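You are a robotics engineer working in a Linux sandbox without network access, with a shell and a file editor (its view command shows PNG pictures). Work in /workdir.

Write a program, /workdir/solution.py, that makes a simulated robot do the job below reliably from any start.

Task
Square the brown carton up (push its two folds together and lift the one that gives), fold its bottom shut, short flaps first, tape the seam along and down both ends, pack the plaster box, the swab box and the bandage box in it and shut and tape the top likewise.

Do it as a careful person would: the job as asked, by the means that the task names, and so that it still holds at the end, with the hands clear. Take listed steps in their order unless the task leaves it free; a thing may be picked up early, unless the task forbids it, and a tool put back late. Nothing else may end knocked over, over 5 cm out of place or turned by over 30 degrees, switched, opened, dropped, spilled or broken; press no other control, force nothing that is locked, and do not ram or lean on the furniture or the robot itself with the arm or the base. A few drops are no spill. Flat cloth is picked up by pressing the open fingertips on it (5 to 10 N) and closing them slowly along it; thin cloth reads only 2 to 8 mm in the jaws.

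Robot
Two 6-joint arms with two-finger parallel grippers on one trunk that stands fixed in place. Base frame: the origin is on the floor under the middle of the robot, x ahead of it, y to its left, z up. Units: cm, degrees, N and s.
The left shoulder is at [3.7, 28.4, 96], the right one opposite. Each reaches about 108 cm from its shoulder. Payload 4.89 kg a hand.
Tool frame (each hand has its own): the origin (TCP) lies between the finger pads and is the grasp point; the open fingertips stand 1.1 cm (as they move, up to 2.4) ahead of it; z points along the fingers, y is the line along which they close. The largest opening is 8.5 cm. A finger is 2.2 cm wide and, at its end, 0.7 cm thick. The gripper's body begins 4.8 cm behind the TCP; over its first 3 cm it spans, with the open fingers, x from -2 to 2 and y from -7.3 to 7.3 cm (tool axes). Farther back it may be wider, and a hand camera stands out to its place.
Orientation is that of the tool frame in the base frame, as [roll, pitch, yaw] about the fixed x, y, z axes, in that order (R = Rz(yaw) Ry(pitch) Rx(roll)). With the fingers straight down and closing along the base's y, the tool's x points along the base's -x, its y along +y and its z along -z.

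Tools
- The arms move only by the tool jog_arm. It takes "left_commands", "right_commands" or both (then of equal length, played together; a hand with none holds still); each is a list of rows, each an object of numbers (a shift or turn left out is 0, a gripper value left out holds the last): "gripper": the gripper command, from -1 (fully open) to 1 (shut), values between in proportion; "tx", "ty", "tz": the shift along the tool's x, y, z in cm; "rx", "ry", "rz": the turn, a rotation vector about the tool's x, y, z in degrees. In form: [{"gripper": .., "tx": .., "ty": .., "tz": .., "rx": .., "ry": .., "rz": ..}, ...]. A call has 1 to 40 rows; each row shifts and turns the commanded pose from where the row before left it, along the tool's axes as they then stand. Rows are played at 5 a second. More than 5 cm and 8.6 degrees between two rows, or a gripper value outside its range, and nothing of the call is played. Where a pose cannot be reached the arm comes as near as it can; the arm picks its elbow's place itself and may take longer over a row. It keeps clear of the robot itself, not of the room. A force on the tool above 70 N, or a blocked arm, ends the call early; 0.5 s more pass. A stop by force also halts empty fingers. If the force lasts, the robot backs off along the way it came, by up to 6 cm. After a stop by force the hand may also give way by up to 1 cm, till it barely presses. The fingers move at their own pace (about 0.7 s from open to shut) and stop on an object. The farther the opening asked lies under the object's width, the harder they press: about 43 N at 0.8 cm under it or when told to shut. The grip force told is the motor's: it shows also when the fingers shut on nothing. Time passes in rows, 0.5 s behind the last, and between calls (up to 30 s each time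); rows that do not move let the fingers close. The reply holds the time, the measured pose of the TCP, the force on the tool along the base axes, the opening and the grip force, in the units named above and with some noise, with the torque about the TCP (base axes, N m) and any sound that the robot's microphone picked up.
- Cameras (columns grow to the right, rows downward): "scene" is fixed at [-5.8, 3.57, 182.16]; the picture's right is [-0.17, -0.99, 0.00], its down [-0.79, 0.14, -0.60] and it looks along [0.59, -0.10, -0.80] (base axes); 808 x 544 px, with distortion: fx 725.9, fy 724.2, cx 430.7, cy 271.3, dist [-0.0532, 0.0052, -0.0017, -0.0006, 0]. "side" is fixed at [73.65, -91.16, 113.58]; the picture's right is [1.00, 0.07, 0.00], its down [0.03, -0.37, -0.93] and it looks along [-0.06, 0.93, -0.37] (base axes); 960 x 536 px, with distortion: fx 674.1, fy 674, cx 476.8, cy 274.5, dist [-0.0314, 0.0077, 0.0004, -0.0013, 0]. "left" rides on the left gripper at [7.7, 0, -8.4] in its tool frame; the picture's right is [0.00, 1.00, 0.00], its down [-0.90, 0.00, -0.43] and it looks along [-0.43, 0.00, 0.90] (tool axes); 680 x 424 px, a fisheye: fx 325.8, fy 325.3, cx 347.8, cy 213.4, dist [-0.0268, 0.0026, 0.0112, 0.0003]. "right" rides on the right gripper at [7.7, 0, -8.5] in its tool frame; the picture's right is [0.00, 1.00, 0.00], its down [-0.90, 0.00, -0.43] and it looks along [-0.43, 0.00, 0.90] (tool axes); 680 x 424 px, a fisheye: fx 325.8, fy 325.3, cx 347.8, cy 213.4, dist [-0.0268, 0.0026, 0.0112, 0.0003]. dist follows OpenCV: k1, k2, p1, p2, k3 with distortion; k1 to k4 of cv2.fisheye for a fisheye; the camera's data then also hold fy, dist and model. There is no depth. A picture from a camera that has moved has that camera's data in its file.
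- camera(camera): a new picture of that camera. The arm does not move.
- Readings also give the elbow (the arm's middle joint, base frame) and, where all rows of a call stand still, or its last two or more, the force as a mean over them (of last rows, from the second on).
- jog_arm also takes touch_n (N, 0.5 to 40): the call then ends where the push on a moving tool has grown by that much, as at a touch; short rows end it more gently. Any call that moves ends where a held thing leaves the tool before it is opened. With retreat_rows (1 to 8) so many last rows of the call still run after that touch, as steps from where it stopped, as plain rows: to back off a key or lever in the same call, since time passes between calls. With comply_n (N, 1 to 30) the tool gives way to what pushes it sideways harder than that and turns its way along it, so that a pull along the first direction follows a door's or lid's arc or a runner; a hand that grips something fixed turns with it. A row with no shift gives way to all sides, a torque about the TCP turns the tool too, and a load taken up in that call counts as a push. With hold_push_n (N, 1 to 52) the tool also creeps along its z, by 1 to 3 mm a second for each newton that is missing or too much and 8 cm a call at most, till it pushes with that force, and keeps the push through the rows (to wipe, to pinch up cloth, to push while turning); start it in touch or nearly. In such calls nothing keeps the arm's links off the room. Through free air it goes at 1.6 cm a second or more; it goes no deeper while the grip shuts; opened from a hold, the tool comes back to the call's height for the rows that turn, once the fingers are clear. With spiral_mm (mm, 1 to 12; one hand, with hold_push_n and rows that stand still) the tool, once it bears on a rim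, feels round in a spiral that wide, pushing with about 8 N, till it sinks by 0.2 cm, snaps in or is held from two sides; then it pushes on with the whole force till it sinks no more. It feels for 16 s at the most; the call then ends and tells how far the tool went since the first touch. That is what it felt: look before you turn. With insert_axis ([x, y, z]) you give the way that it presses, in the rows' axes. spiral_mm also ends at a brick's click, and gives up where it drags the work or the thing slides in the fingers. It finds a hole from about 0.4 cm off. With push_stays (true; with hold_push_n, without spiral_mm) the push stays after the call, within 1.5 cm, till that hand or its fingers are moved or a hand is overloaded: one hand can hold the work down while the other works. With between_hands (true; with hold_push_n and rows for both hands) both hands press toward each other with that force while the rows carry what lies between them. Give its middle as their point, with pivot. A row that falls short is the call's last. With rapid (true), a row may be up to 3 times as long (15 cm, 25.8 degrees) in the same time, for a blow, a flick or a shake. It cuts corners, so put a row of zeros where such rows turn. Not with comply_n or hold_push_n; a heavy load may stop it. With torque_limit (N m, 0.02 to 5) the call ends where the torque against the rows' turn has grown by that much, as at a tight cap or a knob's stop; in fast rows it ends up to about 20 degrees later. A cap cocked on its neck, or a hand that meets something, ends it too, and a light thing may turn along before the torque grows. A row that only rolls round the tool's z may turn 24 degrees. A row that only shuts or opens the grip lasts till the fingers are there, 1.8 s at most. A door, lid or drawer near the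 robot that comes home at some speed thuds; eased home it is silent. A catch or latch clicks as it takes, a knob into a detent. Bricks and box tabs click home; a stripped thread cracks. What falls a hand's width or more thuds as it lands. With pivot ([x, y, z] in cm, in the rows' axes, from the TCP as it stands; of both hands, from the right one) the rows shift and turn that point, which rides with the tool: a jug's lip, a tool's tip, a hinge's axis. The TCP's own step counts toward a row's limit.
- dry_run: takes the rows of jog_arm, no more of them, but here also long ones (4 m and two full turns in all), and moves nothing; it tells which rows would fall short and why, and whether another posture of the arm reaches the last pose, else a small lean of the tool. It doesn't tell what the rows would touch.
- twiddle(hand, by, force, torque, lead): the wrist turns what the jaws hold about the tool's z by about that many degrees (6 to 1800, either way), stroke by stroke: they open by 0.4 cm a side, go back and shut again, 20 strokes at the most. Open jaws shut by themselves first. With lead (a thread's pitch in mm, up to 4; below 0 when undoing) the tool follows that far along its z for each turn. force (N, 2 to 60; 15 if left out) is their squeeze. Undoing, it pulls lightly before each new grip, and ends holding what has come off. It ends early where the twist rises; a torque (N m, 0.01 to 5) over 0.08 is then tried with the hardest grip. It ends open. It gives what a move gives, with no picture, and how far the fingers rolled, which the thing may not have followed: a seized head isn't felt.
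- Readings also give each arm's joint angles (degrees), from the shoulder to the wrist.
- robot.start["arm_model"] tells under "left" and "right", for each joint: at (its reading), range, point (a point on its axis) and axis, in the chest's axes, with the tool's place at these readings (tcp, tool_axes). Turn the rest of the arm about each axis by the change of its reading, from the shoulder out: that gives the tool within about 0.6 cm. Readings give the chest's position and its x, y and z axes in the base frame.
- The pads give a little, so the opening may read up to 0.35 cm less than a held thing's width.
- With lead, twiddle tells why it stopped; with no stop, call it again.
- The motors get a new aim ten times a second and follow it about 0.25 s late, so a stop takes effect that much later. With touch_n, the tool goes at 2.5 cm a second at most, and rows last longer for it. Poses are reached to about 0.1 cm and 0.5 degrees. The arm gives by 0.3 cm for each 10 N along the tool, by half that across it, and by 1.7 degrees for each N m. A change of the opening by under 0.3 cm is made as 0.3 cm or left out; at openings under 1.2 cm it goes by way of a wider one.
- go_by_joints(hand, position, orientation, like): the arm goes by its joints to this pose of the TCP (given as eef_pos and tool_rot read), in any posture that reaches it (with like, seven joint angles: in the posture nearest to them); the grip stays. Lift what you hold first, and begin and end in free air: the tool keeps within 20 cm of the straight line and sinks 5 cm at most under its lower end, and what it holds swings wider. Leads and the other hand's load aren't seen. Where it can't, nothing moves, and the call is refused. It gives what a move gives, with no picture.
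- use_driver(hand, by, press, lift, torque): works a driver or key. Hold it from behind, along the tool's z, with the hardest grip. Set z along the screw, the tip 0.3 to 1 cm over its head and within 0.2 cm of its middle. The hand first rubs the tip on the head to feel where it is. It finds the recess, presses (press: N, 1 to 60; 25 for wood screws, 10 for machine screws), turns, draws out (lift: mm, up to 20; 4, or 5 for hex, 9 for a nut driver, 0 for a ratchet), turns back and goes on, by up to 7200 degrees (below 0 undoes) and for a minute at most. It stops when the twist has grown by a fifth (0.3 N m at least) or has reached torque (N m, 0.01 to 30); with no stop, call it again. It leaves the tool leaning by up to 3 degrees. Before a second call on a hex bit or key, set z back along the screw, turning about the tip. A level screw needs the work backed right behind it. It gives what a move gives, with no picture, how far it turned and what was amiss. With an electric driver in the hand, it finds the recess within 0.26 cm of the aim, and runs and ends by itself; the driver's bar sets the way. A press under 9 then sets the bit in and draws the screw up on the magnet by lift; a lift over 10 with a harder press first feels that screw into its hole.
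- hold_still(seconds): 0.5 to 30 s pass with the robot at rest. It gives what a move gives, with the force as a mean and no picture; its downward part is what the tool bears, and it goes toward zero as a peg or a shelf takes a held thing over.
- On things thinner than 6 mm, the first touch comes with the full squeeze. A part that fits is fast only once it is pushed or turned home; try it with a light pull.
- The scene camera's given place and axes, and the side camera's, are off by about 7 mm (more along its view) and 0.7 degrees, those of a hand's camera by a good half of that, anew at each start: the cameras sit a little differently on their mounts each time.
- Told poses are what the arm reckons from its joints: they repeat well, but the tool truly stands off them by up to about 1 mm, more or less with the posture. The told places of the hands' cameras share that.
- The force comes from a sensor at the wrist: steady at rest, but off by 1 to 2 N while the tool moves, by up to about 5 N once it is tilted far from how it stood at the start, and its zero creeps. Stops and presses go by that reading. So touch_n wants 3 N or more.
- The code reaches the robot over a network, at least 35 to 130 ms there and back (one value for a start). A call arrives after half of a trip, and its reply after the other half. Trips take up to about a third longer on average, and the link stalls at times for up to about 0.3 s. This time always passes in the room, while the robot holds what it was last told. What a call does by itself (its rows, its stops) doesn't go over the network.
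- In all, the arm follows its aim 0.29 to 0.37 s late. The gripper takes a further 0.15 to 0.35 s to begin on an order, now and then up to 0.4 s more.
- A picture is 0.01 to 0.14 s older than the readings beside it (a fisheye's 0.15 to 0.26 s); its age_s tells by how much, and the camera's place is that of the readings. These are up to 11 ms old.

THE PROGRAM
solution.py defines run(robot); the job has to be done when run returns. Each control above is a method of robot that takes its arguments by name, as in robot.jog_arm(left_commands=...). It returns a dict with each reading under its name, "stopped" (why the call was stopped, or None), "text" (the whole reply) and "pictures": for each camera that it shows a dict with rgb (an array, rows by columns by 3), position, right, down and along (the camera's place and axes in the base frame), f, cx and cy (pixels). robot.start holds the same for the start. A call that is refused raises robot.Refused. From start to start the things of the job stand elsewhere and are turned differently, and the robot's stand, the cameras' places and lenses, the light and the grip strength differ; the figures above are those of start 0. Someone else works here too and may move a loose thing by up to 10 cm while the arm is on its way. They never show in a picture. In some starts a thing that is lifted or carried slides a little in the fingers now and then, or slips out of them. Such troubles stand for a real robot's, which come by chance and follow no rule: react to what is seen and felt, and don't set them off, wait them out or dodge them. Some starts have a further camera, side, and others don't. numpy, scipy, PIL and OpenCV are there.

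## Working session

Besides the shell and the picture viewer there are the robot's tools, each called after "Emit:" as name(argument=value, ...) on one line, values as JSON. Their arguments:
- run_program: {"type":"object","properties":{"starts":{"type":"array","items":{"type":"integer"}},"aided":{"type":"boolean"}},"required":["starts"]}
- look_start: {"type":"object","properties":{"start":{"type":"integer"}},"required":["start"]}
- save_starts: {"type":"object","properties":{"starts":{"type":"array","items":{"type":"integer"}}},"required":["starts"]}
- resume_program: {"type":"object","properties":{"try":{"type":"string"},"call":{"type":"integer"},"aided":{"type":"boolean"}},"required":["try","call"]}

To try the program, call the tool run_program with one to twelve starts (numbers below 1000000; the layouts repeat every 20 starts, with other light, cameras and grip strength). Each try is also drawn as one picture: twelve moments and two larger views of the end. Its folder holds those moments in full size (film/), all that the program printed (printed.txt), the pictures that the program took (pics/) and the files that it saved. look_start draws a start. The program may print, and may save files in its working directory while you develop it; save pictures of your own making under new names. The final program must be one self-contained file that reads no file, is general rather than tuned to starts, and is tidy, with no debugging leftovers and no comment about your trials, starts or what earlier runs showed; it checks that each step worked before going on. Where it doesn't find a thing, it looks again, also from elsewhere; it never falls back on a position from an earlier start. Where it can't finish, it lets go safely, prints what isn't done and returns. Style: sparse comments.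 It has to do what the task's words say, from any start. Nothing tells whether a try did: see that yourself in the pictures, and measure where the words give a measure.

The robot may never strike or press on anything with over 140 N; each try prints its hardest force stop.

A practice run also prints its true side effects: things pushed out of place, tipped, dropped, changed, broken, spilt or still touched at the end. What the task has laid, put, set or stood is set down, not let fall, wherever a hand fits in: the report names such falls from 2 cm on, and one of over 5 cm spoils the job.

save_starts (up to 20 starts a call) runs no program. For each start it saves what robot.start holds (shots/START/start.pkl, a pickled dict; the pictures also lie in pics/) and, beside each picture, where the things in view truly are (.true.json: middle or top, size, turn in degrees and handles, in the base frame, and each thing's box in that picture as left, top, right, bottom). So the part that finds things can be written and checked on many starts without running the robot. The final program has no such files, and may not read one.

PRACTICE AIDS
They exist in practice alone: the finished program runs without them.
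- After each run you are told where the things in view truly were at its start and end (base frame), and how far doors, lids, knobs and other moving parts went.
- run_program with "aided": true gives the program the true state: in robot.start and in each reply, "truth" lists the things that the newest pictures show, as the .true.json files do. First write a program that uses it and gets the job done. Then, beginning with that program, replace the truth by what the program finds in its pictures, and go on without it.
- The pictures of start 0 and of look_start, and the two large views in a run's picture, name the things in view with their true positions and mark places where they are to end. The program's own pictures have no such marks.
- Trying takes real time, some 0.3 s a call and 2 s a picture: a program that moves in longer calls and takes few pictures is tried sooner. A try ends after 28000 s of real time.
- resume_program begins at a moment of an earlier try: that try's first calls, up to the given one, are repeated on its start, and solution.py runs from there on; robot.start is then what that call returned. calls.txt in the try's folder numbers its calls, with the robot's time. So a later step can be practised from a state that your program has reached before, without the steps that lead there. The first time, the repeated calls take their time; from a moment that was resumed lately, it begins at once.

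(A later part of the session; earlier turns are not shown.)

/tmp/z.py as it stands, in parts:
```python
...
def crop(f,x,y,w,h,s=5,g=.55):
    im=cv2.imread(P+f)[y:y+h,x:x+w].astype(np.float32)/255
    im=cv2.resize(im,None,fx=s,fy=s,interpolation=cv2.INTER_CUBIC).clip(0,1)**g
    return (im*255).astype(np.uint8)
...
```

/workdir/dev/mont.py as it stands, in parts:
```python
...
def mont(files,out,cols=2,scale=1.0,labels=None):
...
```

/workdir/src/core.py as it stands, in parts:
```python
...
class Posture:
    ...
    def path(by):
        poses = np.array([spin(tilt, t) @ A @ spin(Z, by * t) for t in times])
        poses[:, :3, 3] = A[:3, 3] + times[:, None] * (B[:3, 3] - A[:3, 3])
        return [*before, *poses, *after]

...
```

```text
truly, parts that move: brown carton back bottom flap turns from 90 (shut) to 0 (open) degrees: 0 at the start, -4.5 to 90.3 on the way, 90 at the end; brown carton back wall turns from 90 (shut) to 0 (open) degrees: 178 at the start, 45.6 to 178 on the way, 88.6 at the end; brown carton right bottom flap turns from 90 (shut) to 0 (open) degrees: -0 at the start, -0 to 93.2 on the way, 89.7 at the end; brown carton front bottom flap turns from 90 (shut) to 0 (open) degrees: 0 at the start, -1.4 to 90.5 on the way, 90 at the end; brown carton right wall turns from 90 (shut) to 0 (open) degrees: 2 at the start, 2 to 134.4 on the way, 91.4 at the end; brown carton left bottom flap turns from 90 (shut) to 0 (open) degrees: 0 at the start, 0 to 100.3 on the way, 89.7 at the end; brown carton left wall turns from 90 (shut) to 0 (open) degrees: 2 at the start, 2 to 134.4 on the way, 91.4 at the end; brown carton back top flap turns from 90 (shut) to 0 (open) degrees: 0 at the start, -42.7 to 90.6 on the way, 90.1 at the end
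The carton is packed, and taped at both ends.

start 482: the program ran to its end; ended at 668 s after 289 calls; force stops 0; side effects: none; picture: runs/071_start482/film.png
truly, at the start (base frame, cm): brown carton middle [65.0, -7.1, 72.2], turned -45.0 degrees; plaster box middle [43.1, 3.3, 73.6], turned -44.0 degrees; brown carton inside top [62.0, -10.1, 79.8], turned -45.0 degrees; swab box middle [52.0, 8.6, 73.9], turned 107.0 degrees; bandage box middle [60.0, 17.1, 73.8], turned -28.0 degrees; brown carton back bottom flap middle [69.5, -23.8, 73.1], turned to 0.0 degrees (shut 90.0, open 0.0); brown carton right bottom flap middle [72.3, -26.0, 72.4], turned to -0.0 degrees (shut 90.0, open 0.0); brown carton back wall middle [75.6, -17.7, 73.1], turned to 178.0 degrees (shut 90.0, open 0.0); brown carton right wall middle [78.1, -20.2, 72.4], turned to 2.0 degrees (shut 90.0, open 0.0); brown carton front bottom flap middle [58.9, -13.2, 72.2], turned to 0.0 degrees (shut 90.0, open 0.0); brown carton left bottom flap middle [56.7, -10.4, 72.8], turned to 0.0 degrees (shut 90.0, open 0.0); brown carton back top flap middle [81.7, -11.6, 73.1], turned to 0.0 degrees (shut 90.0, open 0.0); brown carton left wall middle [62.5, -4.6, 72.8], turned to 2.0 degrees (shut 90.0, open 0.0); brown carton right top flap middle [83.9, -14.3, 72.4], turned to -0.0 degrees (shut 90.0, open 0.0); brown carton left top flap middle [68.4, 1.2, 72.8], turned to 0.0 degrees (shut 90.0, open 0.0); brown carton front top flap middle [71.1, -1.0, 72.2], turned to 0.0 degrees (shut 90.0, open 0.0)
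truly, at the end (base frame, cm): brown carton middle [66.9, -5.1, 77.0], turned -40.0 degrees; plaster box middle [65.9, -14.0, 74.3], turned -40.0 degrees; brown carton inside top [61.9, -10.9, 72.8], turned -40.0 degrees; swab box middle [58.2, -8.0, 74.6], turned -41.0 degrees; bandage box middle [65.1, -13.7, 77.7], turned -40.0 degrees; brown carton left top flap middle [56.4, -6.2, 81.4], turned to 90.0 degrees (shut 90.0, open 0.0); brown carton right top flap middle [67.6, -15.8, 81.4], turned to 90.0 degrees (shut 90.0, open 0.0); brown carton left wall middle [53.5, -3.9, 77.0], turned to 88.8 degrees (shut 90.0, open 0.0); brown carton right wall middle [70.6, -18.2, 77.0], turned to 88.8 degrees (shut 90.0, open 0.0); brown carton back top flap middle [59.7, -14.1, 81.8], turned to 90.1 degrees (shut 90.0, open 0.0); brown carton front top flap middle [64.4, -8.0, 81.8], turned to 90.3 degrees (shut 90.0, open 0.0); brown carton left bottom flap middle [56.4, -6.2, 72.5], turned to 89.7 degrees (shut 90.0, open 0.0); brown carton back wall middle [57.2, -17.0, 77.0], turned to 91.2 degrees (shut 90.0, open 0.0); brown carton right bottom flap middle [67.6, -15.8, 72.5], turned to 89.7 degrees (shut 90.0, open 0.0); brown carton front bottom flap middle [64.4, -8.0, 72.2], turned to 90.0 degrees (shut 90.0, open 0.0); brown carton back bottom flap middle [59.7, -14.1, 72.2], turned to 90.0 degrees (shut 90.0, open 0.0)
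truly, parts that move: brown carton back bottom flap turns from 90 (shut) to 0 (open) degrees: 0 at the start, -2 to 90.3 on the way, 90 at the end; brown carton right bottom flap turns from 90 (shut) to 0 (open) degrees: -0 at the start, -0 to 93.7 on the way, 89.7 at the end; brown carton back wall turns from 90 (shut) to 0 (open) degrees: 178 at the start, 45.5 to 178 on the way, 91.2 at the end; brown carton right wall turns from 90 (shut) to 0 (open) degrees: 2 at the start, 2 to 134.5 on the way, 88.8 at the end; brown carton front bottom flap turns from 90 (shut) to 0 (open) degrees: 0 at the start, -1.5 to 90.6 on the way, 90 at the end; brown carton left bottom flap turns from 90 (shut) to 0 (open) degrees: 0 at the start, 0 to 101.2 on the way, 89.7 at the end; brown carton back top flap turns from 90 (shut) to 0 (open) degrees: 0 at the start, -39.7 to 90.3 on the way, 90.1 at the end; brown carton left wall turns from 90 (shut) to 0 (open) degrees: 2 at the start, 2 to 134.5 on the way, 88.8 at the end
The carton is packed, and taped at both ends.

start 485: the program ran to its end; ended at 638 s after 274 calls; force stops 0; side effects: none; picture: runs/071_start485/film.png
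truly, at the start (base frame, cm): brown carton middle [75.4, -16.9, 72.2], turned -51.0 degrees; plaster box middle [46.4, -1.4, 73.6], turned -30.0 degrees; brown carton inside top [72.2, -19.6, 79.8], turned -51.0 degrees; swab box middle [61.1, 2.8, 73.9], turned 30.0 degrees; bandage box middle [60.0, 15.3, 73.8], turned 141.0 degrees; brown carton left bottom flap middle [66.8, -19.4, 72.8], turned to 0.0 degrees (shut 90.0, open 0.0); brown carton front bottom flap middle [68.8, -22.4, 72.2], turned to 0.0 degrees (shut 90.0, open 0.0); brown carton back bottom flap middle [78.3, -34.0, 73.1], turned to 0.0 degrees (shut 90.0, open 0.0); brown carton right bottom flap middle [80.8, -36.4, 72.4], turned to -0.0 degrees (shut 90.0, open 0.0); brown carton left wall middle [73.2, -14.2, 72.8], turned to 2.0 degrees (shut 90.0, open 0.0); brown carton left top flap middle [79.6, -9.0, 72.8], turned to 0.0 degrees (shut 90.0, open 0.0); brown carton back wall middle [85.0, -28.5, 73.1], turned to 178.0 degrees (shut 90.0, open 0.0); carton leaflet middle [93.3, -1.8, 85.3], turned -44.0 degrees
truly, at the end (base frame, cm): brown carton middle [75.1, -15.7, 77.0], turned -51.0 degrees; plaster box middle [72.5, -24.8, 74.3], turned -50.0 degrees; brown carton inside top [69.2, -20.6, 72.8], turned -51.0 degrees; swab box middle [66.0, -16.7, 74.6], turned 129.0 degrees; bandage box middle [72.4, -24.6, 77.7], turned 129.0 degrees; brown carton left top flap middle [64.8, -15.0, 81.4], turned to 90.0 degrees (shut 90.0, open 0.0); brown carton right top flap middle [73.9, -26.5, 81.4], turned to 90.0 degrees (shut 90.0, open 0.0); brown carton left wall middle [62.2, -12.1, 77.0], turned to 88.0 degrees (shut 90.0, open 0.0); brown carton right wall middle [76.4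, -29.4, 77.0], turned to 88.0 degrees (shut 90.0, open 0.0); brown carton back top flap middle [66.5, -23.4, 81.8], turned to 90.0 degrees (shut 90.0, open 0.0); brown carton front top flap middle [72.2, -18.1, 81.8], turned to 90.3 degrees (shut 90.0, open 0.0); brown carton left bottom flap middle [64.8, -15.0, 72.5], turned to 89.7 degrees (shut 90.0, open 0.0); brown carton back wall middle [63.6, -25.8, 77.0], turned to 92.0 degrees (shut 90.0, open 0.0); brown carton right bottom flap middle [73.9, -26.5, 72.5], turned to 89.7 degrees (shut 90.0, open 0.0); brown carton back bottom flap middle [66.5, -23.4, 72.2], turned to 90.0 degrees (shut 90.0, open 0.0); brown carton front bottom flap middle [72.2, -18.1, 72.2], turned to 90.0 degrees (shut 90.0, open 0.0)
truly, parts that move: brown carton left bottom flap turns from 90 (shut) to 0 (open) degrees: 0 at the start, 0 to 100.1 on the way, 89.7 at the end; brown carton front bottom flap turns from 90 (shut) to 0 (open) degrees: 0 at the start, 0 to 90.8 on the way, 90 at the end; brown carton back bottom flap turns from 90 (shut) to 0 (open) degrees: 0 at the start, 0 to 90.3 on the way, 90 at the end; brown carton right bottom flap turns from 90 (shut) to 0 (open) degrees: -0 at the start, -0 to 98.3 on the way, 89.7 at the end; brown carton left wall turns from 90 (shut) to 0 (open) degrees: 2 at the start, 2 to 134.4 on the way, 88 at the end; brown carton left top flap turns from 90 (shut) to 0 (open) degrees: 0 at the start, 0 to 97.5 on the way, 90 at the end; brown carton back wall turns from 90 (shut) to 0 (open) degrees: 178 at the start, 45.6 to 178 on the way, 92 at the end; brown carton right wall turns from 90 (shut) to 0 (open) degrees: 2 at the start, 2 to 134.4 on the way, 88 at the end
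The carton is packed, and taped at both ends.

start 486: the program ran to its end; ended at 731 s after 332 calls; force stops 0; side effects: none; picture: runs/071_start486/film.png
truly, at the start (base frame, cm): brown carton middle [71.4, -2.4, 72.2], turned -50.0 degrees; plaster box middle [41.8, 16.6, 73.6], turned -44.0 degrees; brown carton inside top [68.2, -5.1, 79.8], turned -50.0 degrees; swab box middle [49.7, 25.5, 73.9], turned -54.0 degrees; bandage box middle [64.3, 27.5, 73.8], turned -132.0 degrees; brown carton left bottom flap middle [62.8, -5.0, 72.8], turned to 0.0 degrees (shut 90.0, open 0.0); brown carton front bottom flap middle [64.8, -7.9, 72.2], turned to 0.0 degrees (shut 90.0, open 0.0); brown carton back bottom flap middle [74.4, -19.5, 73.1], turned to 0.0 degrees (shut 90.0, open 0.0); brown carton left wall middle [69.2, 0.3, 72.8], turned to 2.0 degrees (shut 90.0, open 0.0); brown carton right bottom flap middle [76.9, -21.9, 72.4], turned to -0.0 degrees (shut 90.0, open 0.0); brown carton back wall middle [81.0, -14.0, 73.1], turned to 178.0 degrees (shut 90.0, open 0.0); brown carton left top flap middle [75.5, 5.5, 72.8], turned to 0.0 degrees (shut 90.0, open 0.0); brown carton right wall middle [83.3, -16.7, 72.4], turned to 2.0 degrees (shut 90.0, open 0.0); brown carton front top flap middle [78.1, 3.1, 72.2], turned to 0.0 degrees (shut 90.0, open 0.0); carton leaflet middle [90.7, 13.7, 85.3], turned -42.0 degrees
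truly, at the end (base frame, cm): brown carton middle [71.9, 3.6, 77.0], turned -40.0 degrees; plaster box middle [71.0, -5.6, 74.3], turned -40.0 degrees; brown carton inside top [67.0, -2.3, 72.8], turned -40.0 degrees; swab box middle [63.3, 0.9, 74.6], turned -40.0 degrees; bandage box middle [70.5, -5.1, 77.7], turned 141.0 degrees; brown carton left top flap middle [61.3, 2.4, 81.4], turned to 90.0 degrees (shut 90.0, open 0.0); brown carton right top flap middle [72.7, -7.1, 81.4], turned to 90.0 degrees (shut 90.0, open 0.0); brown carton left wall middle [58.4, 4.8, 77.0], turned to 90.0 degrees (shut 90.0, open 0.0); brown carton right wall middle [75.6, -9.5, 77.0], turned to 90.0 degrees (shut 90.0, open 0.0); brown carton back top flap middle [64.5, -5.3, 81.8], turned to 90.1 degrees (shut 90.0, open 0.0); brown carton front top flap middle [69.5, 0.6, 81.8], turned to 90.3 degrees (shut 90.0, open 0.0); brown carton left bottom flap middle [61.3, 2.4, 72.5], turned to 89.7 degrees (shut 90.0, open 0.0); brown carton back wall middle [62.1, -8.2, 77.0], turned to 90.0 degrees (shut 90.0, open 0.0); brown carton right bottom flap middle [72.7, -7.1, 72.5], turned to 89.7 degrees (shut 90.0, open 0.0); brown carton front bottom flap middle [69.5, 0.6, 72.2], turned to 90.0 degrees (shut 90.0, open 0.0); brown carton back bottom flap middle [64.5, -5.3, 72.2], turned to 90.0 degrees (shut 90.0, open 0.0)
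truly, parts that move: brown carton left bottom flap turns from 90 (shut) to 0 (open) degrees: 0 at the start, 0 to 100.5 on the way, 89.7 at the end; brown carton front bottom flap turns from 90 (shut) to 0 (open) degrees: 0 at the start, -1.4 to 90.8 on the way, 90 at the end; brown carton back bottom flap turns from 90 (shut) to 0 (open) degrees: 0 at the start, -3.5 to 90.3 on the way, 90 at the end; brown carton left wall turns from 90 (shut) to 0 (open) degrees: 2 at the start, 2 to 134.3 on the way, 90 at the end; brown carton right bottom flap turns from 90 (shut) to 0 (open) degrees: -0 at the start, -0 to 97.9 on the way, 89.7 at the end; brown carton back wall turns from 90 (shut) to 0 (open) degrees: 178 at the start, 45.7 to 178 on the way, 90 at the end; brown carton left top flap turns from 90 (shut) to 0 (open) degrees: 0 at the start, 0 to 98.8 on the way, 90 at the end; brown carton right wall turns from 90 (shut) to 0 (open) degrees: 2 at the start, 2 to 134.3 on the way, 90 at the end
The carton is packed, and taped at both ends.

start 487: the program ran to its end; ended at 630 s after 272 calls; force stops 0; side effects: none; picture: runs/071_start487/film.png
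truly, at the start (base frame, cm): brown carton middle [66.7, -10.3, 72.2], turned -44.0 degrees; plaster box middle [40.4, 3.3, 73.6], turned -78.0 degrees; brown carton inside top [63.7, -13.3, 79.8], turned -44.0 degrees; swab box middle [48.6, 12.0, 73.9], turned 65.0 degrees; bandage box middle [56.7, 18.6, 73.8], turned 137.0 degrees; brown carton front bottom flap middle [60.7, -16.4, 72.2], turned to 0.0 degrees (shut 90.0, open 0.0); brown carton left bottom flap middle [58.4, -13.7, 72.8], turned to 0.0 degrees (shut 90.0, open 0.0); brown carton back bottom flap middle [71.4, -26.9, 73.1], turned to 0.0 degrees (shut 90.0, open 0.0); brown carton right bottom flap middle [74.1, -29.1, 72.4], turned to -0.0 degrees (shut 90.0, open 0.0); brown carton left wall middle [64.2, -7.8, 72.8], turned to 2.0 degrees (shut 90.0, open 0.0); brown carton back wall middle [77.4, -20.7, 73.1], turned to 178.0 degrees (shut 90.0, open 0.0); brown carton right wall middle [79.9, -23.2, 72.4], turned to 2.0 degrees (shut 90.0, open 0.0); brown carton left top flap middle [70.0, -1.9, 72.8], turned to 0.0 degrees (shut 90.0, open 0.0); carton leaflet middle [87.6, 3.7, 85.3], turned -43.0 degrees; brown carton front top flap middle [72.7, -4.1, 72.2], turned to 0.0 degrees (shut 90.0, open 0.0); brown carton back top flap middle [83.4, -14.6, 73.1], turned to 0.0 degrees (shut 90.0, open 0.0)
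truly, at the end (base frame, cm): brown carton middle [64.9, -5.9, 77.0], turned -42.0 degrees; plaster box middle [63.5, -15.2, 74.3], turned -42.0 degrees; brown carton inside top [59.8, -11.6, 72.8], turned -42.0 degrees; swab box middle [56.4, -8.5, 74.6], turned 138.0 degrees; bandage box middle [63.4, -14.7, 77.7], turned -41.0 degrees; brown carton left top flap middle [54.4, -6.7, 81.4], turned to 90.0 degrees (shut 90.0, open 0.0); brown carton right top flap middle [65.3, -16.7, 81.4], turned to 90.0 degrees (shut 90.0, open 0.0); brown carton left wall middle [51.5, -4.2, 77.0], turned to 89.2 degrees (shut 90.0, open 0.0); brown carton right wall middle [68.1, -19.2, 77.0], turned to 89.2 degrees (shut 90.0, open 0.0); brown carton back top flap middle [57.3, -14.6, 81.8], turned to 90.1 degrees (shut 90.0, open 0.0); brown carton front top flap middle [62.4, -8.8, 81.8], turned to 90.3 degrees (shut 90.0, open 0.0); brown carton left bottom flap middle [54.4, -6.7, 72.5], turned to 89.7 degrees (shut 90.0, open 0.0); brown carton right bottom flap middle [65.3, -16.7, 72.5], turned to 89.7 degrees (shut 90.0, open 0.0); brown carton back wall middle [54.8, -17.5, 77.0], turned to 90.8 degrees (shut 90.0, open 0.0); red tape gun middle [94.4, -34.8, 74.9], turned 52.0 degrees; brown carton front bottom flap middle [62.4, -8.8, 72.2], turned to 90.0 degrees (shut 90.0, open 0.0)
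truly, parts that move: brown carton front bottom flap turns from 90 (shut) to 0 (open) degrees: 0 at the start, -1.4 to 90.9 on the way, 90 at the end; brown carton left bottom flap turns from 90 (shut) to 0 (open) degrees: 0 at the start, 0 to 100.6 on the way, 89.7 at the end; brown carton back bottom flap turns from 90 (shut) to 0 (open) degrees: 0 at the start, -2.5 to 90.3 on the way, 90 at the end; brown carton right bottom flap turns from 90 (shut) to 0 (open) degrees: -0 at the start, -0 to 98 on the way, 89.7 at the end; brown carton left wall turns from 90 (shut) to 0 (open) degrees: 2 at the start, 2 to 134.5 on the way, 89.2 at the end; brown carton back wall turns from 90 (shut) to 0 (open) degrees: 178 at the start, 45.5 to 178 on the way, 90.8 at the end; brown carton right wall turns from 90 (shut) to 0 (open) degrees: 2 at the start, 2 to 134.5 on the way, 89.2 at the end; brown carton left top flap turns from 90 (shut) to 0 (open) degrees: 0 at the start, 0 to 97.4 on the way, 90 at the end
The carton is packed, and taped at both ends.

start 490: the program ran to its end; ended at 664 s after 292 calls; force stops 0; side effects: none; picture: runs/071_start490/film.png
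truly, at the start (base frame, cm): brown carton middle [65.0, 0.0, 72.2], turned -45.0 degrees; plaster box middle [41.9, 10.7, 73.6], turned 55.0 degrees; brown carton inside top [62.0, -3.0, 79.8], turned -45.0 degrees; swab box middle [47.2, 21.5, 73.9], turned -86.0 degrees; bandage box middle [55.5, 26.5, 73.8], turned -45.0 degrees; brown carton front bottom flap middle [58.9, -6.1, 72.2], turned to 0.0 degrees (shut 90.0, open 0.0); brown carton back bottom flap middle [69.5, -16.7, 73.1], turned to 0.0 degrees (shut 90.0, open 0.0); brown carton left bottom flap middle [56.7, -3.4, 72.8], turned to 0.0 degrees (shut 90.0, open 0.0); brown carton left top flap middle [68.4, 8.3, 72.8], turned to 0.0 degrees (shut 90.0, open 0.0); brown carton right bottom flap middle [72.3, -18.9, 72.4], turned to -0.0 degrees (shut 90.0, open 0.0); carton leaflet middle [87.0, 11.3, 85.3], turned -45.0 degrees; brown carton front top flap middle [71.1, 6.1, 72.2], turned to 0.0 degrees (shut 90.0, open 0.0); brown carton left wall middle [62.5, 2.5, 72.8], turned to 2.0 degrees (shut 90.0, open 0.0); brown carton back wall middle [75.6, -10.6, 73.1], turned to 178.0 degrees (shut 90.0, open 0.0); brown carton right wall middle [78.1, -13.1, 72.4], turned to 2.0 degrees (shut 90.0, open 0.0); brown carton back top flap middle [81.7, -4.5, 73.1], turned to 0.0 degrees (shut 90.0, open 0.0)
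truly, at the end (base frame, cm): brown carton middle [66.3, 0.3, 77.0], turned -48.0 degrees; plaster box middle [64.0, -8.8, 74.3], turned -47.0 degrees; brown carton inside top [60.6, -4.8, 72.8], turned -48.0 degrees; swab box middle [57.2, -1.1, 74.6], turned -49.0 degrees; bandage box middle [63.4, -8.4, 77.7], turned -47.0 degrees; brown carton left top flap middle [55.8, 0.7, 81.4], turned to 90.0 degrees (shut 90.0, open 0.0); brown carton right top flap middle [65.5, -10.4, 81.4], turned to 90.0 degrees (shut 90.0, open 0.0); brown carton left wall middle [53.2, 3.5, 77.0], turned to 89.1 degrees (shut 90.0, open 0.0); brown carton right wall middle [68.1, -13.2, 77.0], turned to 89.1 degrees (shut 90.0, open 0.0); brown carton back top flap middle [57.8, -7.5, 81.8], turned to 90.1 degrees (shut 90.0, open 0.0); brown carton front top flap middle [63.5, -2.2, 81.8], turned to 90.3 degrees (shut 90.0, open 0.0); brown carton left bottom flap middle [55.8, 0.7, 72.5], turned to 89.7 degrees (shut 90.0, open 0.0); brown carton back wall middle [55.0, -10.0, 77.0], turned to 90.9 degrees (shut 90.0, open 0.0); red tape gun middle [96.1, -25.6, 74.9], turned 46.0 degrees; brown carton back bottom flap middle [57.8, -7.5, 72.2], turned to 90.0 degrees (shut 90.0, open 0.0); brown carton front bottom flap middle [63.5, -2.2, 72.2], turned to 90.0 degrees (shut 90.0, open 0.0)
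truly, parts that move: brown carton front bottom flap turns from 90 (shut) to 0 (open) degrees: 0 at the start, -1.5 to 90.5 on the way, 90 at the end; brown carton back bottom flap turns from 90 (shut) to 0 (open) degrees: 0 at the start, -1.5 to 90.3 on the way, 90 at the end; brown carton left bottom flap turns from 90 (shut) to 0 (open) degrees: 0 at the start, 0 to 98.8 on the way, 89.7 at the end; brown carton left top flap turns from 90 (shut) to 0 (open) degrees: 0 at the start, 0 to 95.9 on the way, 90 at the end; brown carton right bottom flap turns from 90 (shut) to 0 (open) degrees: -0 at the start, -0 to 92.1 on the way, 89.7 at the end; brown carton front top flap turns from 90 (shut) to 0 (open) degrees: 0 at the start, -34.3 to 90.3 on the way, 90.3 at the end; brown carton left wall turns from 90 (shut) to 0 (open) degrees: 2 at the start, 2 to 134.7 on the way, 89.1 at the end; brown carton back wall turns from 90 (shut) to 0 (open) degrees: 178 at the start, 45.3 to 178 on the way, 90.9 at the end
The carton is packed, and taped at both ends.

start 493: the program ran to its end; ended at 640 s after 280 calls; force stops 0; side effects: none; picture: runs/071_start493/film.png
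truly, at the start (base frame, cm): brown carton middle [65.0, -7.1, 72.2], turned -45.0 degrees; plaster box middle [42.1, 6.0, 73.6], turned -45.0 degrees; brown carton inside top [62.0, -10.1, 79.8], turned -45.0 degrees; swab box middle [48.8, 12.7, 73.9], turned -45.0 degrees; bandage box middle [58.8, 17.6, 73.8], turned 11.0 degrees; brown carton front bottom flap middle [58.9, -13.2, 72.2], turned to 0.0 degrees (shut 90.0, open 0.0); brown carton left bottom flap middle [56.7, -10.5, 72.8], turned to 0.0 degrees (shut 90.0, open 0.0); brown carton back bottom flap middle [69.5, -23.8, 73.1], turned to 0.0 degrees (shut 90.0, open 0.0); brown carton right bottom flap middle [72.3, -26.0, 72.4], turned to -0.0 degrees (shut 90.0, open 0.0); brown carton left wall middle [62.5, -4.6, 72.8], turned to 2.0 degrees (shut 90.0, open 0.0); brown carton back wall middle [75.6, -17.7, 73.1], turned to 178.0 degrees (shut 90.0, open 0.0); brown carton right wall middle [78.1, -20.2, 72.4], turned to 2.0 degrees (shut 90.0, open 0.0); brown carton left top flap middle [68.4, 1.2, 72.8], turned to 0.0 degrees (shut 90.0, open 0.0); brown carton front top flap middle [71.1, -1.0, 72.2], turned to 0.0 degrees (shut 90.0, open 0.0); brown carton back top flap middle [81.7, -11.6, 73.1], turned to 0.0 degrees (shut 90.0, open 0.0); brown carton right top flap middle [83.9, -14.4, 72.4], turned to -0.0 degrees (shut 90.0, open 0.0)
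truly, at the end (base frame, cm): brown carton middle [66.1, -6.6, 77.0], turned -43.0 degrees; plaster box middle [64.7, -15.9, 74.3], turned -43.0 degrees; brown carton inside top [60.8, -12.2, 72.8], turned -43.0 degrees; swab box middle [57.4, -9.0, 74.6], turned 137.0 degrees; bandage box middle [64.2, -15.5, 77.7], turned -42.0 degrees; brown carton left top flap middle [55.7, -7.3, 81.4], turned to 90.0 degrees (shut 90.0, open 0.0); brown carton right top flap middle [66.3, -17.5, 81.4], turned to 90.0 degrees (shut 90.0, open 0.0); brown carton left wall middle [52.8, -4.8, 77.0], turned to 88.0 degrees (shut 90.0, open 0.0); brown carton right wall middle [69.2, -20.0, 77.0], turned to 88.0 degrees (shut 90.0, open 0.0); brown carton back top flap middle [58.6, -15.4, 81.8], turned to 90.0 degrees (shut 90.0, open 0.0); brown carton front top flap middle [63.5, -9.4, 81.8], turned to 90.3 degrees (shut 90.0, open 0.0); brown carton left bottom flap middle [55.7, -7.3, 72.5], turned to 89.7 degrees (shut 90.0, open 0.0); brown carton right bottom flap middle [66.3, -17.5, 72.5], turned to 89.7 degrees (shut 90.0, open 0.0); brown carton back wall middle [56.0, -18.2, 77.0], turned to 92.0 degrees (shut 90.0, open 0.0); red tape gun middle [96.2, -32.8, 74.9], turned 44.0 degrees; brown carton back bottom flap middle [58.6, -15.4, 72.2], turned to 90.0 degrees (shut 90.0, open 0.0)
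truly, parts that move: brown carton front bottom flap turns from 90 (shut) to 0 (open) degrees: 0 at the start, -1.5 to 90.6 on the way, 90 at the end; brown carton left bottom flap turns from 90 (shut) to 0 (open) degrees: 0 at the start, 0 to 101 on the way, 89.7 at the end; brown carton back bottom flap turns from 90 (shut) to 0 (open) degrees: 0 at the start, -1.5 to 90.3 on the way, 90 at the end; brown carton right bottom flap turns from 90 (shut) to 0 (open) degrees: -0 at the start, -0 to 93.2 on the way, 89.7 at the end; brown carton left wall turns from 90 (shut) to 0 (open) degrees: 2 at the start, 2 to 134.7 on the way, 88 at the end; brown carton back wall turns from 90 (shut) to 0 (open) degrees: 178 at the start, 45.3 to 178 on the way, 92 at the end; brown carton right wall turns from 90 (shut) to 0 (open) degrees: 2 at the start, 2 to 134.7 on the way, 88 at the end; brown carton left top flap turns from 90 (shut) to 0 (open) degrees: 0 at the start, 0 to 97 on the way, 90 at the end
The carton is packed, and taped at both ends.

start 496: the program ran to its end; ended at 618 s after 265 calls; force stops 0; side effects: none; picture: runs/071_start496/film.png
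truly, at the start (base frame, cm): brown carton middle [68.6, -3.6, 72.2], turned -45.0 degrees; plaster box middle [44.0, 6.9, 73.6], turned -9.0 degrees; brown carton inside top [65.6, -6.5, 79.8], turned -45.0 degrees; swab box middle [50.3, 18.5, 73.9], turned -106.0 degrees; bandage box middle [57.3, 27.4, 73.8], turned -122.0 degrees; brown carton left bottom flap middle [60.2, -6.9, 72.8], turned to 0.0 degrees (shut 90.0, open 0.0); brown carton front bottom flap middle [62.4, -9.7, 72.2], turned to 0.0 degrees (shut 90.0, open 0.0); brown carton back bottom flap middle [73.0, -20.3, 73.1], turned to 0.0 degrees (shut 90.0, open 0.0); brown carton left wall middle [66.1, -1.1, 72.8], turned to 2.0 degrees (shut 90.0, open 0.0); brown carton left top flap middle [71.9, 4.7, 72.8], turned to 0.0 degrees (shut 90.0, open 0.0); brown carton right bottom flap middle [75.8, -22.5, 72.4], turned to -0.0 degrees (shut 90.0, open 0.0); brown carton back wall middle [79.2, -14.2, 73.1], turned to 178.0 degrees (shut 90.0, open 0.0); brown carton front top flap middle [74.7, 2.5, 72.2], turned to 0.0 degrees (shut 90.0, open 0.0); brown carton right wall middle [81.7, -16.7, 72.4], turned to 2.0 degrees (shut 90.0, open 0.0); carton leaflet middle [90.5, 7.8, 85.3], turned -45.0 degrees; brown carton back top flap middle [85.3, -8.1, 73.1], turned to 0.0 degrees (shut 90.0, open 0.0)
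truly, at the end (base frame, cm): brown carton middle [72.1, -1.7, 77.0], turned -34.0 degrees; plaster box middle [72.2, -11.0, 74.3], turned -33.0 degrees; brown carton inside top [67.9, -8.1, 72.8], turned -34.0 degrees; swab box middle [63.6, -5.5, 74.6], turned 145.0 degrees; bandage box middle [71.2, -10.9, 77.7], turned 144.0 degrees; brown carton left top flap middle [62.0, -4.1, 81.4], turned to 90.0 degrees (shut 90.0, open 0.0); brown carton right top flap middle [74.1, -12.4, 81.4], turned to 90.0 degrees (shut 90.0, open 0.0); brown carton left wall middle [58.7, -2.1, 77.0], turned to 88.0 degrees (shut 90.0, open 0.0); brown carton right wall middle [77.4, -14.4, 77.0], turned to 88.0 degrees (shut 90.0, open 0.0); brown carton back top flap middle [66.1, -11.6, 81.8], turned to 90.1 degrees (shut 90.0, open 0.0); brown carton front top flap middle [70.0, -4.9, 81.8], turned to 90.3 degrees (shut 90.0, open 0.0); brown carton back wall middle [64.0, -14.8, 77.0], turned to 92.0 degrees (shut 90.0, open 0.0); brown carton left bottom flap middle [62.0, -4.1, 72.5], turned to 89.7 degrees (shut 90.0, open 0.0); brown carton right bottom flap middle [74.1, -12.4, 72.5], turned to 89.7 degrees (shut 90.0, open 0.0); red tape gun middle [100.0, -29.0, 74.9], turned 45.0 degrees; brown carton front bottom flap middle [70.0, -4.9, 72.2], turned to 90.0 degrees (shut 90.0, open 0.0)
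truly, parts that move: brown carton left bottom flap turns from 90 (shut) to 0 (open) degrees: 0 at the start, 0 to 99.5 on the way, 89.7 at the end; brown carton front bottom flap turns from 90 (shut) to 0 (open) degrees: 0 at the start, -1.4 to 90.8 on the way, 90 at the end; brown carton back bottom flap turns from 90 (shut) to 0 (open) degrees: 0 at the start, -2.2 to 90.3 on the way, 90 at the end; brown carton left wall turns from 90 (shut) to 0 (open) degrees: 2 at the start, 2 to 134.2 on the way, 88 at the end; brown carton left top flap turns from 90 (shut) to 0 (open) degrees: 0 at the start, 0 to 97.4 on the way, 90 at the end; brown carton right bottom flap turns from 90 (shut) to 0 (open) degrees: -0 at the start, -0 to 97.5 on the way, 89.7 at the end; brown carton back wall turns from 90 (shut) to 0 (open) degrees: 178 at the start, 45.8 to 178 on the way, 92 at the end; brown carton front top flap turns from 90 (shut) to 0 (open) degrees: 0 at the start, -37.2 to 90.3 on the way, 90.3 at the end
The carton is packed, and taped at both ends.

start 497: the program ran to its end; ended at 616 s after 265 calls; force stops 0; side effects: none; picture: runs/071_start497/film.png
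truly, at the start (base frame, cm): brown carton middle [65.9, -0.8, 72.2], turned -29.0 degrees; plaster box middle [47.0, 14.1, 73.6], turned 133.0 degrees; brown carton inside top [63.9, -4.5, 79.8], turned -29.0 degrees; swab box middle [56.0, 19.3, 73.9], turned -48.0 degrees; bandage box middle [57.7, 33.7, 73.8], turned 83.0 degrees; brown carton left bottom flap middle [58.8, -6.3, 72.8], turned to 0.0 degrees (shut 90.0, open 0.0); brown carton front bottom flap middle [61.7, -8.4, 72.2], turned to 0.0 degrees (shut 90.0, open 0.0); brown carton back bottom flap middle [74.8, -15.7, 73.1], turned to 0.0 degrees (shut 90.0, open 0.0); brown carton left wall middle [62.9, 0.9, 72.8], turned to 2.0 degrees (shut 90.0, open 0.0); brown carton right bottom flap middle [78.0, -17.1, 72.4], turned to -0.0 degrees (shut 90.0, open 0.0); brown carton back wall middle [79.0, -8.2, 73.1], turned to 178.0 degrees (shut 90.0, open 0.0); brown carton right wall middle [82.1, -10.0, 72.4], turned to 2.0 degrees (shut 90.0, open 0.0); brown carton left top flap middle [66.9, 8.1, 72.8], turned to 0.0 degrees (shut 90.0, open 0.0); brown carton front top flap middle [70.2, 6.7, 72.2], turned to 0.0 degrees (shut 90.0, open 0.0); brown carton back top flap middle [83.2, -0.7, 73.1], turned to 0.0 degrees (shut 90.0, open 0.0); brown carton right top flap middle [86.1, -2.8, 72.4], turned to -0.0 degrees (shut 90.0, open 0.0)
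truly, at the end (base frame, cm): brown carton middle [73.1, 5.1, 77.0], turned -34.0 degrees; plaster box middle [72.9, -4.6, 74.3], turned 146.0 degrees; brown carton inside top [68.8, -1.3, 72.8], turned -34.0 degrees; swab box middle [65.0, 1.3, 74.6], turned 147.0 degrees; bandage box middle [72.8, -4.0, 77.7], turned -34.0 degrees; brown carton left top flap middle [62.8, 2.8, 81.4], turned to 90.0 degrees (shut 90.0, open 0.0); brown carton right top flap middle [74.9, -5.5, 81.4], turned to 90.0 degrees (shut 90.0, open 0.0); brown carton left wall middle [59.6, 4.9, 77.0], turned to 89.2 degrees (shut 90.0, open 0.0); brown carton back top flap middle [66.8, -4.6, 81.8], turned to 90.1 degrees (shut 90.0, open 0.0); brown carton right wall middle [78.1, -7.6, 77.0], turned to 89.2 degrees (shut 90.0, open 0.0); brown carton front top flap middle [70.9, 1.9, 81.8], turned to 90.3 degrees (shut 90.0, open 0.0); brown carton back wall middle [64.6, -7.7, 77.0], turned to 90.8 degrees (shut 90.0, open 0.0); brown carton left bottom flap middle [62.8, 2.8, 72.5], turned to 89.7 degrees (shut 90.0, open 0.0); brown carton right bottom flap middle [74.9, -5.5, 72.5], turned to 89.7 degrees (shut 90.0, open 0.0); brown carton front bottom flap middle [70.9, 1.9, 72.2], turned to 90.0 degrees (shut 90.0, open 0.0); brown carton back bottom flap middle [66.8, -4.6, 72.2], turned to 90.0 degrees (shut 90.0, open 0.0)
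truly, parts that move: brown carton left bottom flap turns from 90 (shut) to 0 (open) degrees: 0 at the start, 0 to 99.9 on the way, 89.7 at the end; brown carton front bottom flap turns from 90 (shut) to 0 (open) degrees: 0 at the start, -1.4 to 90.8 on the way, 90 at the end; brown carton back bottom flap turns from 90 (shut) to 0 (open) degrees: 0 at the start, -4.4 to 90.3 on the way, 90 at the end; brown carton left wall turns from 90 (shut) to 0 (open) degrees: 2 at the start, 2 to 134.8 on the way, 89.2 at the end; brown carton right bottom flap turns from 90 (shut) to 0 (open) degrees: -0 at the start, -0 to 97.9 on the way, 89.7 at the end; brown carton back wall turns from 90 (shut) to 0 (open) degrees: 178 at the start, 45.2 to 178 on the way, 90.8 at the end; brown carton right wall turns from 90 (shut) to 0 (open) degrees: 2 at the start, 2 to 134.8 on the way, 89.2 at the end; brown carton left top flap turns from 90 (shut) to 0 (open) degrees: 0 at the start, 0 to 97.6 on the way, 90 at the end
The carton is packed, and taped at both ends.

start 499: the program ran to its end; ended at 642 s after 276 calls; force stops 0; side effects: none; picture: runs/071_start499/film.png
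truly, at the start (base frame, cm): brown carton middle [73.1, -19.6, 72.2], turned -39.0 degrees; plaster box middle [44.0, 1.6, 73.6], turned -109.0 degrees; brown carton inside top [70.5, -22.9, 79.8], turned -39.0 degrees; swab box middle [52.5, 8.1, 73.9], turned -39.0 degrees; bandage box middle [61.9, 16.1, 73.8], turned -72.0 degrees; brown carton left bottom flap middle [65.2, -23.9, 72.8], turned to 0.0 degrees (shut 90.0, open 0.0); brown carton front bottom flap middle [67.7, -26.4, 72.2], turned to 0.0 degrees (shut 90.0, open 0.0); brown carton left wall middle [70.4, -17.4, 72.8], turned to 2.0 degrees (shut 90.0, open 0.0); brown carton back bottom flap middle [79.4, -35.7, 73.1], turned to 0.0 degrees (shut 90.0, open 0.0); brown carton right bottom flap middle [82.4, -37.6, 72.4], turned to -0.0 degrees (shut 90.0, open 0.0); brown carton back wall middle [84.8, -29.0, 73.1], turned to 178.0 degrees (shut 90.0, open 0.0); brown carton left top flap middle [75.5, -11.0, 72.8], turned to 0.0 degrees (shut 90.0, open 0.0); brown carton front top flap middle [78.5, -12.9, 72.2], turned to 0.0 degrees (shut 90.0, open 0.0); brown carton right wall middle [87.6, -31.2, 72.4], turned to 2.0 degrees (shut 90.0, open 0.0); carton leaflet middle [89.5, 1.9, 85.3], turned -45.0 degrees
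truly, at the end (base frame, cm): brown carton middle [70.0, -6.3, 77.0], turned -32.0 degrees; plaster box middle [70.5, -15.6, 74.3], turned 148.0 degrees; brown carton inside top [66.0, -12.8, 72.8], turned -32.0 degrees; swab box middle [61.9, -10.0, 74.6], turned 147.0 degrees; bandage box middle [70.2, -15.1, 77.7], turned -32.0 degrees; brown carton left top flap middle [59.8, -8.9, 81.4], turned to 90.0 degrees (shut 90.0, open 0.0); brown carton right top flap middle [72.2, -16.7, 81.4], turned to 90.0 degrees (shut 90.0, open 0.0); brown carton left wall middle [56.5, -6.9, 77.0], turned to 89.7 degrees (shut 90.0, open 0.0); brown carton right wall middle [75.5, -18.7, 77.0], turned to 89.7 degrees (shut 90.0, open 0.0); brown carton back top flap middle [64.0, -16.1, 81.8], turned to 90.1 degrees (shut 90.0, open 0.0); brown carton front top flap middle [68.0, -9.5, 81.8], turned to 90.3 degrees (shut 90.0, open 0.0); brown carton back wall middle [61.9, -19.3, 77.0], turned to 90.3 degrees (shut 90.0, open 0.0); brown carton left bottom flap middle [59.8, -8.9, 72.5], turned to 89.7 degrees (shut 90.0, open 0.0); brown carton right bottom flap middle [72.2, -16.7, 72.5], turned to 89.7 degrees (shut 90.0, open 0.0); brown carton back bottom flap middle [64.0, -16.1, 72.2], turned to 90.0 degrees (shut 90.0, open 0.0); brown carton front bottom flap middle [68.0, -9.5, 72.2], turned to 90.0 degrees (shut 90.0, open 0.0)
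truly, parts that move: brown carton left bottom flap turns from 90 (shut) to 0 (open) degrees: 0 at the start, 0 to 100.8 on the way, 89.7 at the end; brown carton front bottom flap turns from 90 (shut) to 0 (open) degrees: 0 at the start, -1.4 to 90.5 on the way, 90 at the end; brown carton left wall turns from 90 (shut) to 0 (open) degrees: 2 at the start, 2 to 134.4 on the way, 89.7 at the end; brown carton back bottom flap turns from 90 (shut) to 0 (open) degrees: 0 at the start, -2 to 90.3 on the way, 90 at the end; brown carton right bottom flap turns from 90 (shut) to 0 (open) degrees: -0 at the start, -0 to 93 on the way, 89.7 at the end; brown carton back wall turns from 90 (shut) to 0 (open) degrees: 178 at the start, 45.6 to 178 on the way, 90.3 at the end; brown carton left top flap turns from 90 (shut) to 0 (open) degrees: 0 at the start, 0 to 98.9 on the way, 90 at the end; brown carton front top flap turns from 90 (shut) to 0 (open) degrees: 0 at the start, -38.6 to 90.3 on the way, 90.3 at the end
The carton is packed, and taped at both ends.
```

```bash
cd /workdir; ls runs | grep '^071' ; cat dev/mont.py | head -40; ls runs/071_start483 runs/071_start483/film | head -60; mkdir -p good071; cp solution.py good071/; md5sum solution.py good071/solution.py
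```

```text
071_start480
071_start481
071_start482
071_start483
071_start485
071_start486
071_start487
071_start490
071_start493
071_start496
071_start497
071_start499
import sys
from PIL import Image, ImageDraw
def mont(files,out,cols=2,scale=1.0,labels=None):
    ims=[Image.open(f).convert('RGB') if isinstance(f,str) else f for f in files]
    ims=[i.resize((int(i.width*scale),int(i.height*scale)),Image.LANCZOS) for i in ims]
    w=max(i.width for i in ims);h=max(i.height for i in ims)
    rows=(len(ims)+cols-1)//cols
    M=Image.new('RGB',(w*cols,h*rows))
    d=ImageDraw.Draw(M)
    for k,i in enumerate(ims):
        M.paste(i,((k%cols)*w,(k//cols)*h))
        l=labels[k] if labels else (files[k][-28:] if isinstance(files[k],str) else str(k))
        d.text(((k%cols)*w+3,(k//cols)*h+3),l,fill=(255,255,0))
    M.save(out)
if __name__=='__main__':
    mont(sys.argv[4:],sys.argv[1],int(sys.argv[2]),float(sys.argv[3]))
runs/071_start483:
calls.txt
film
film.png
pics
printed.txt
solution.py

runs/071_start483/film:
00_0s.png
01_28s.png
02_56s.png
03_90s.png
04_134s.png
05_176s.png
06_237s.png
07_301s.png
08_376s.png
09_467s.png
10_579s.png
11_698s.png
edf9a7a10d59f70a780c58f3c7aa09ec  solution.py
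edf9a7a10d59f70a780c58f3c7aa09ec  good071/solution.py
```

View /workdir/runs/071_start486/film.png

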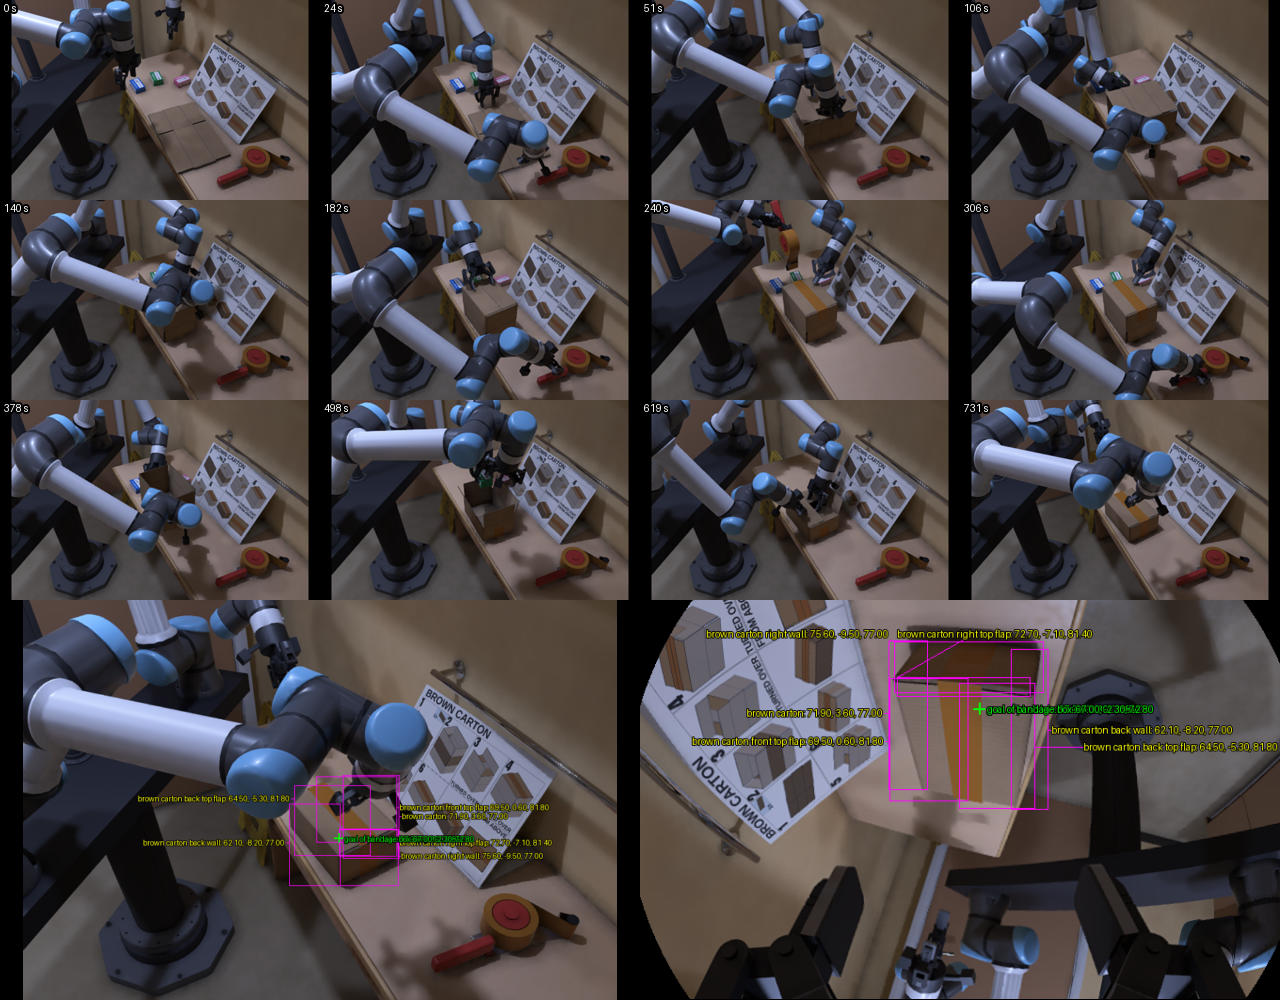

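```bash
cd /workdir; for d in runs/071_start*; do echo "== $d: $(wc -l < $d/calls.txt) calls; $(ls $d/pics/*.png | wc -l) pics; same: $(cmp -s $d/solution.py solution.py && echo yes)"; cat $d/printed.txt | head -5; done; python3 -c "
from PIL import Image
print(Image.open('runs/071_start486/film.png').size, Image.open('runs/071_start486/film/'+sorted(__import__('os').listdir('runs/071_start486/film'))[-1]).size)"; tail -5 runs/071_start486/calls.txt | cut -c1-250; ls runs/071_start486/pics/*.png | tail -20
```

```text
== runs/071_start480: 267 calls; 47 pics; same: yes
The carton is packed, and taped at both ends.
== runs/071_start481: 283 calls; 46 pics; same: yes
The carton is packed, and taped at both ends.
== runs/071_start482: 289 calls; 52 pics; same: yes
The carton is packed, and taped at both ends.
== runs/071_start483: 306 calls; 53 pics; same: yes
The carton is packed, and taped at both ends.
== runs/071_start485: 274 calls; 47 pics; same: yes
The carton is packed, and taped at both ends.
== runs/071_start486: 332 calls; 58 pics; same: yes
The carton is packed, and taped at both ends.
== runs/071_start487: 272 calls; 48 pics; same: yes
The carton is packed, and taped at both ends.
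== runs/071_start490: 292 calls; 49 pics; same: yes
The carton is packed, and taped at both ends.
== runs/071_start493: 280 calls; 50 pics; same: yes
The carton is packed, and taped at both ends.
== runs/071_start496: 265 calls; 46 pics; same: yes
The carton is packed, and taped at both ends.
== runs/071_start497: 265 calls; 46 pics; same: yes
The carton is packed, and taped at both ends.
== runs/071_start499: 276 calls; 48 pics; same: yes
The carton is packed, and taped at both ends.
(1280, 1000) (640, 400)
328 724.3 s jog_arm
329 724.5 s dry_run
330 730.3 s jog_arm
331 730.4 s camera
332 730.5 s camera
runs/071_start486/pics/257_left.png
runs/071_start486/pics/271_left.png
runs/071_start486/pics/272_right.png
runs/071_start486/pics/275_left.png
runs/071_start486/pics/279_left.png
runs/071_start486/pics/288_left.png
runs/071_start486/pics/289_right.png
runs/071_start486/pics/292_left.png
runs/071_start486/pics/295_left.png
runs/071_start486/pics/310_left.png
runs/071_start486/pics/311_right.png
runs/071_start486/pics/314_left.png
runs/071_start486/pics/315_right.png
runs/071_start486/pics/332_right.png
runs/071_start486/pics/333_left.png
runs/071_start486/pics/336_right.png
runs/071_start486/pics/339_right.png
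runs/071_start486/pics/347_left.png
runs/071_start486/pics/376_left.png
runs/071_start486/pics/377_right.png
```

```bash
cd /workdir; python3 - <<'E'
import glob,sys,os
sys.path.insert(0,'dev')
from mont import mont
from PIL import Image, ImageEnhance
ds=sorted(glob.glob('runs/071_start*'))
for part in range(2):
    fs=[];ls=[]
    for d in ds[part*6:part*6+6]:
        for h in ('left','right'):
            f=sorted(glob.glob(d+'/pics/*_%s.png'%h))[-1]
            im=Image.open(f).convert('RGB').crop((150,0,530,300))
            fs.append(ImageEnhance.Brightness(im).enhance(1.3)); ls.append(d[-3:]+' '+os.path.basename(f))
    mont(fs,'/tmp/end%d.png'%part,4,1.0,ls)
E
```

```text
(no output)
```

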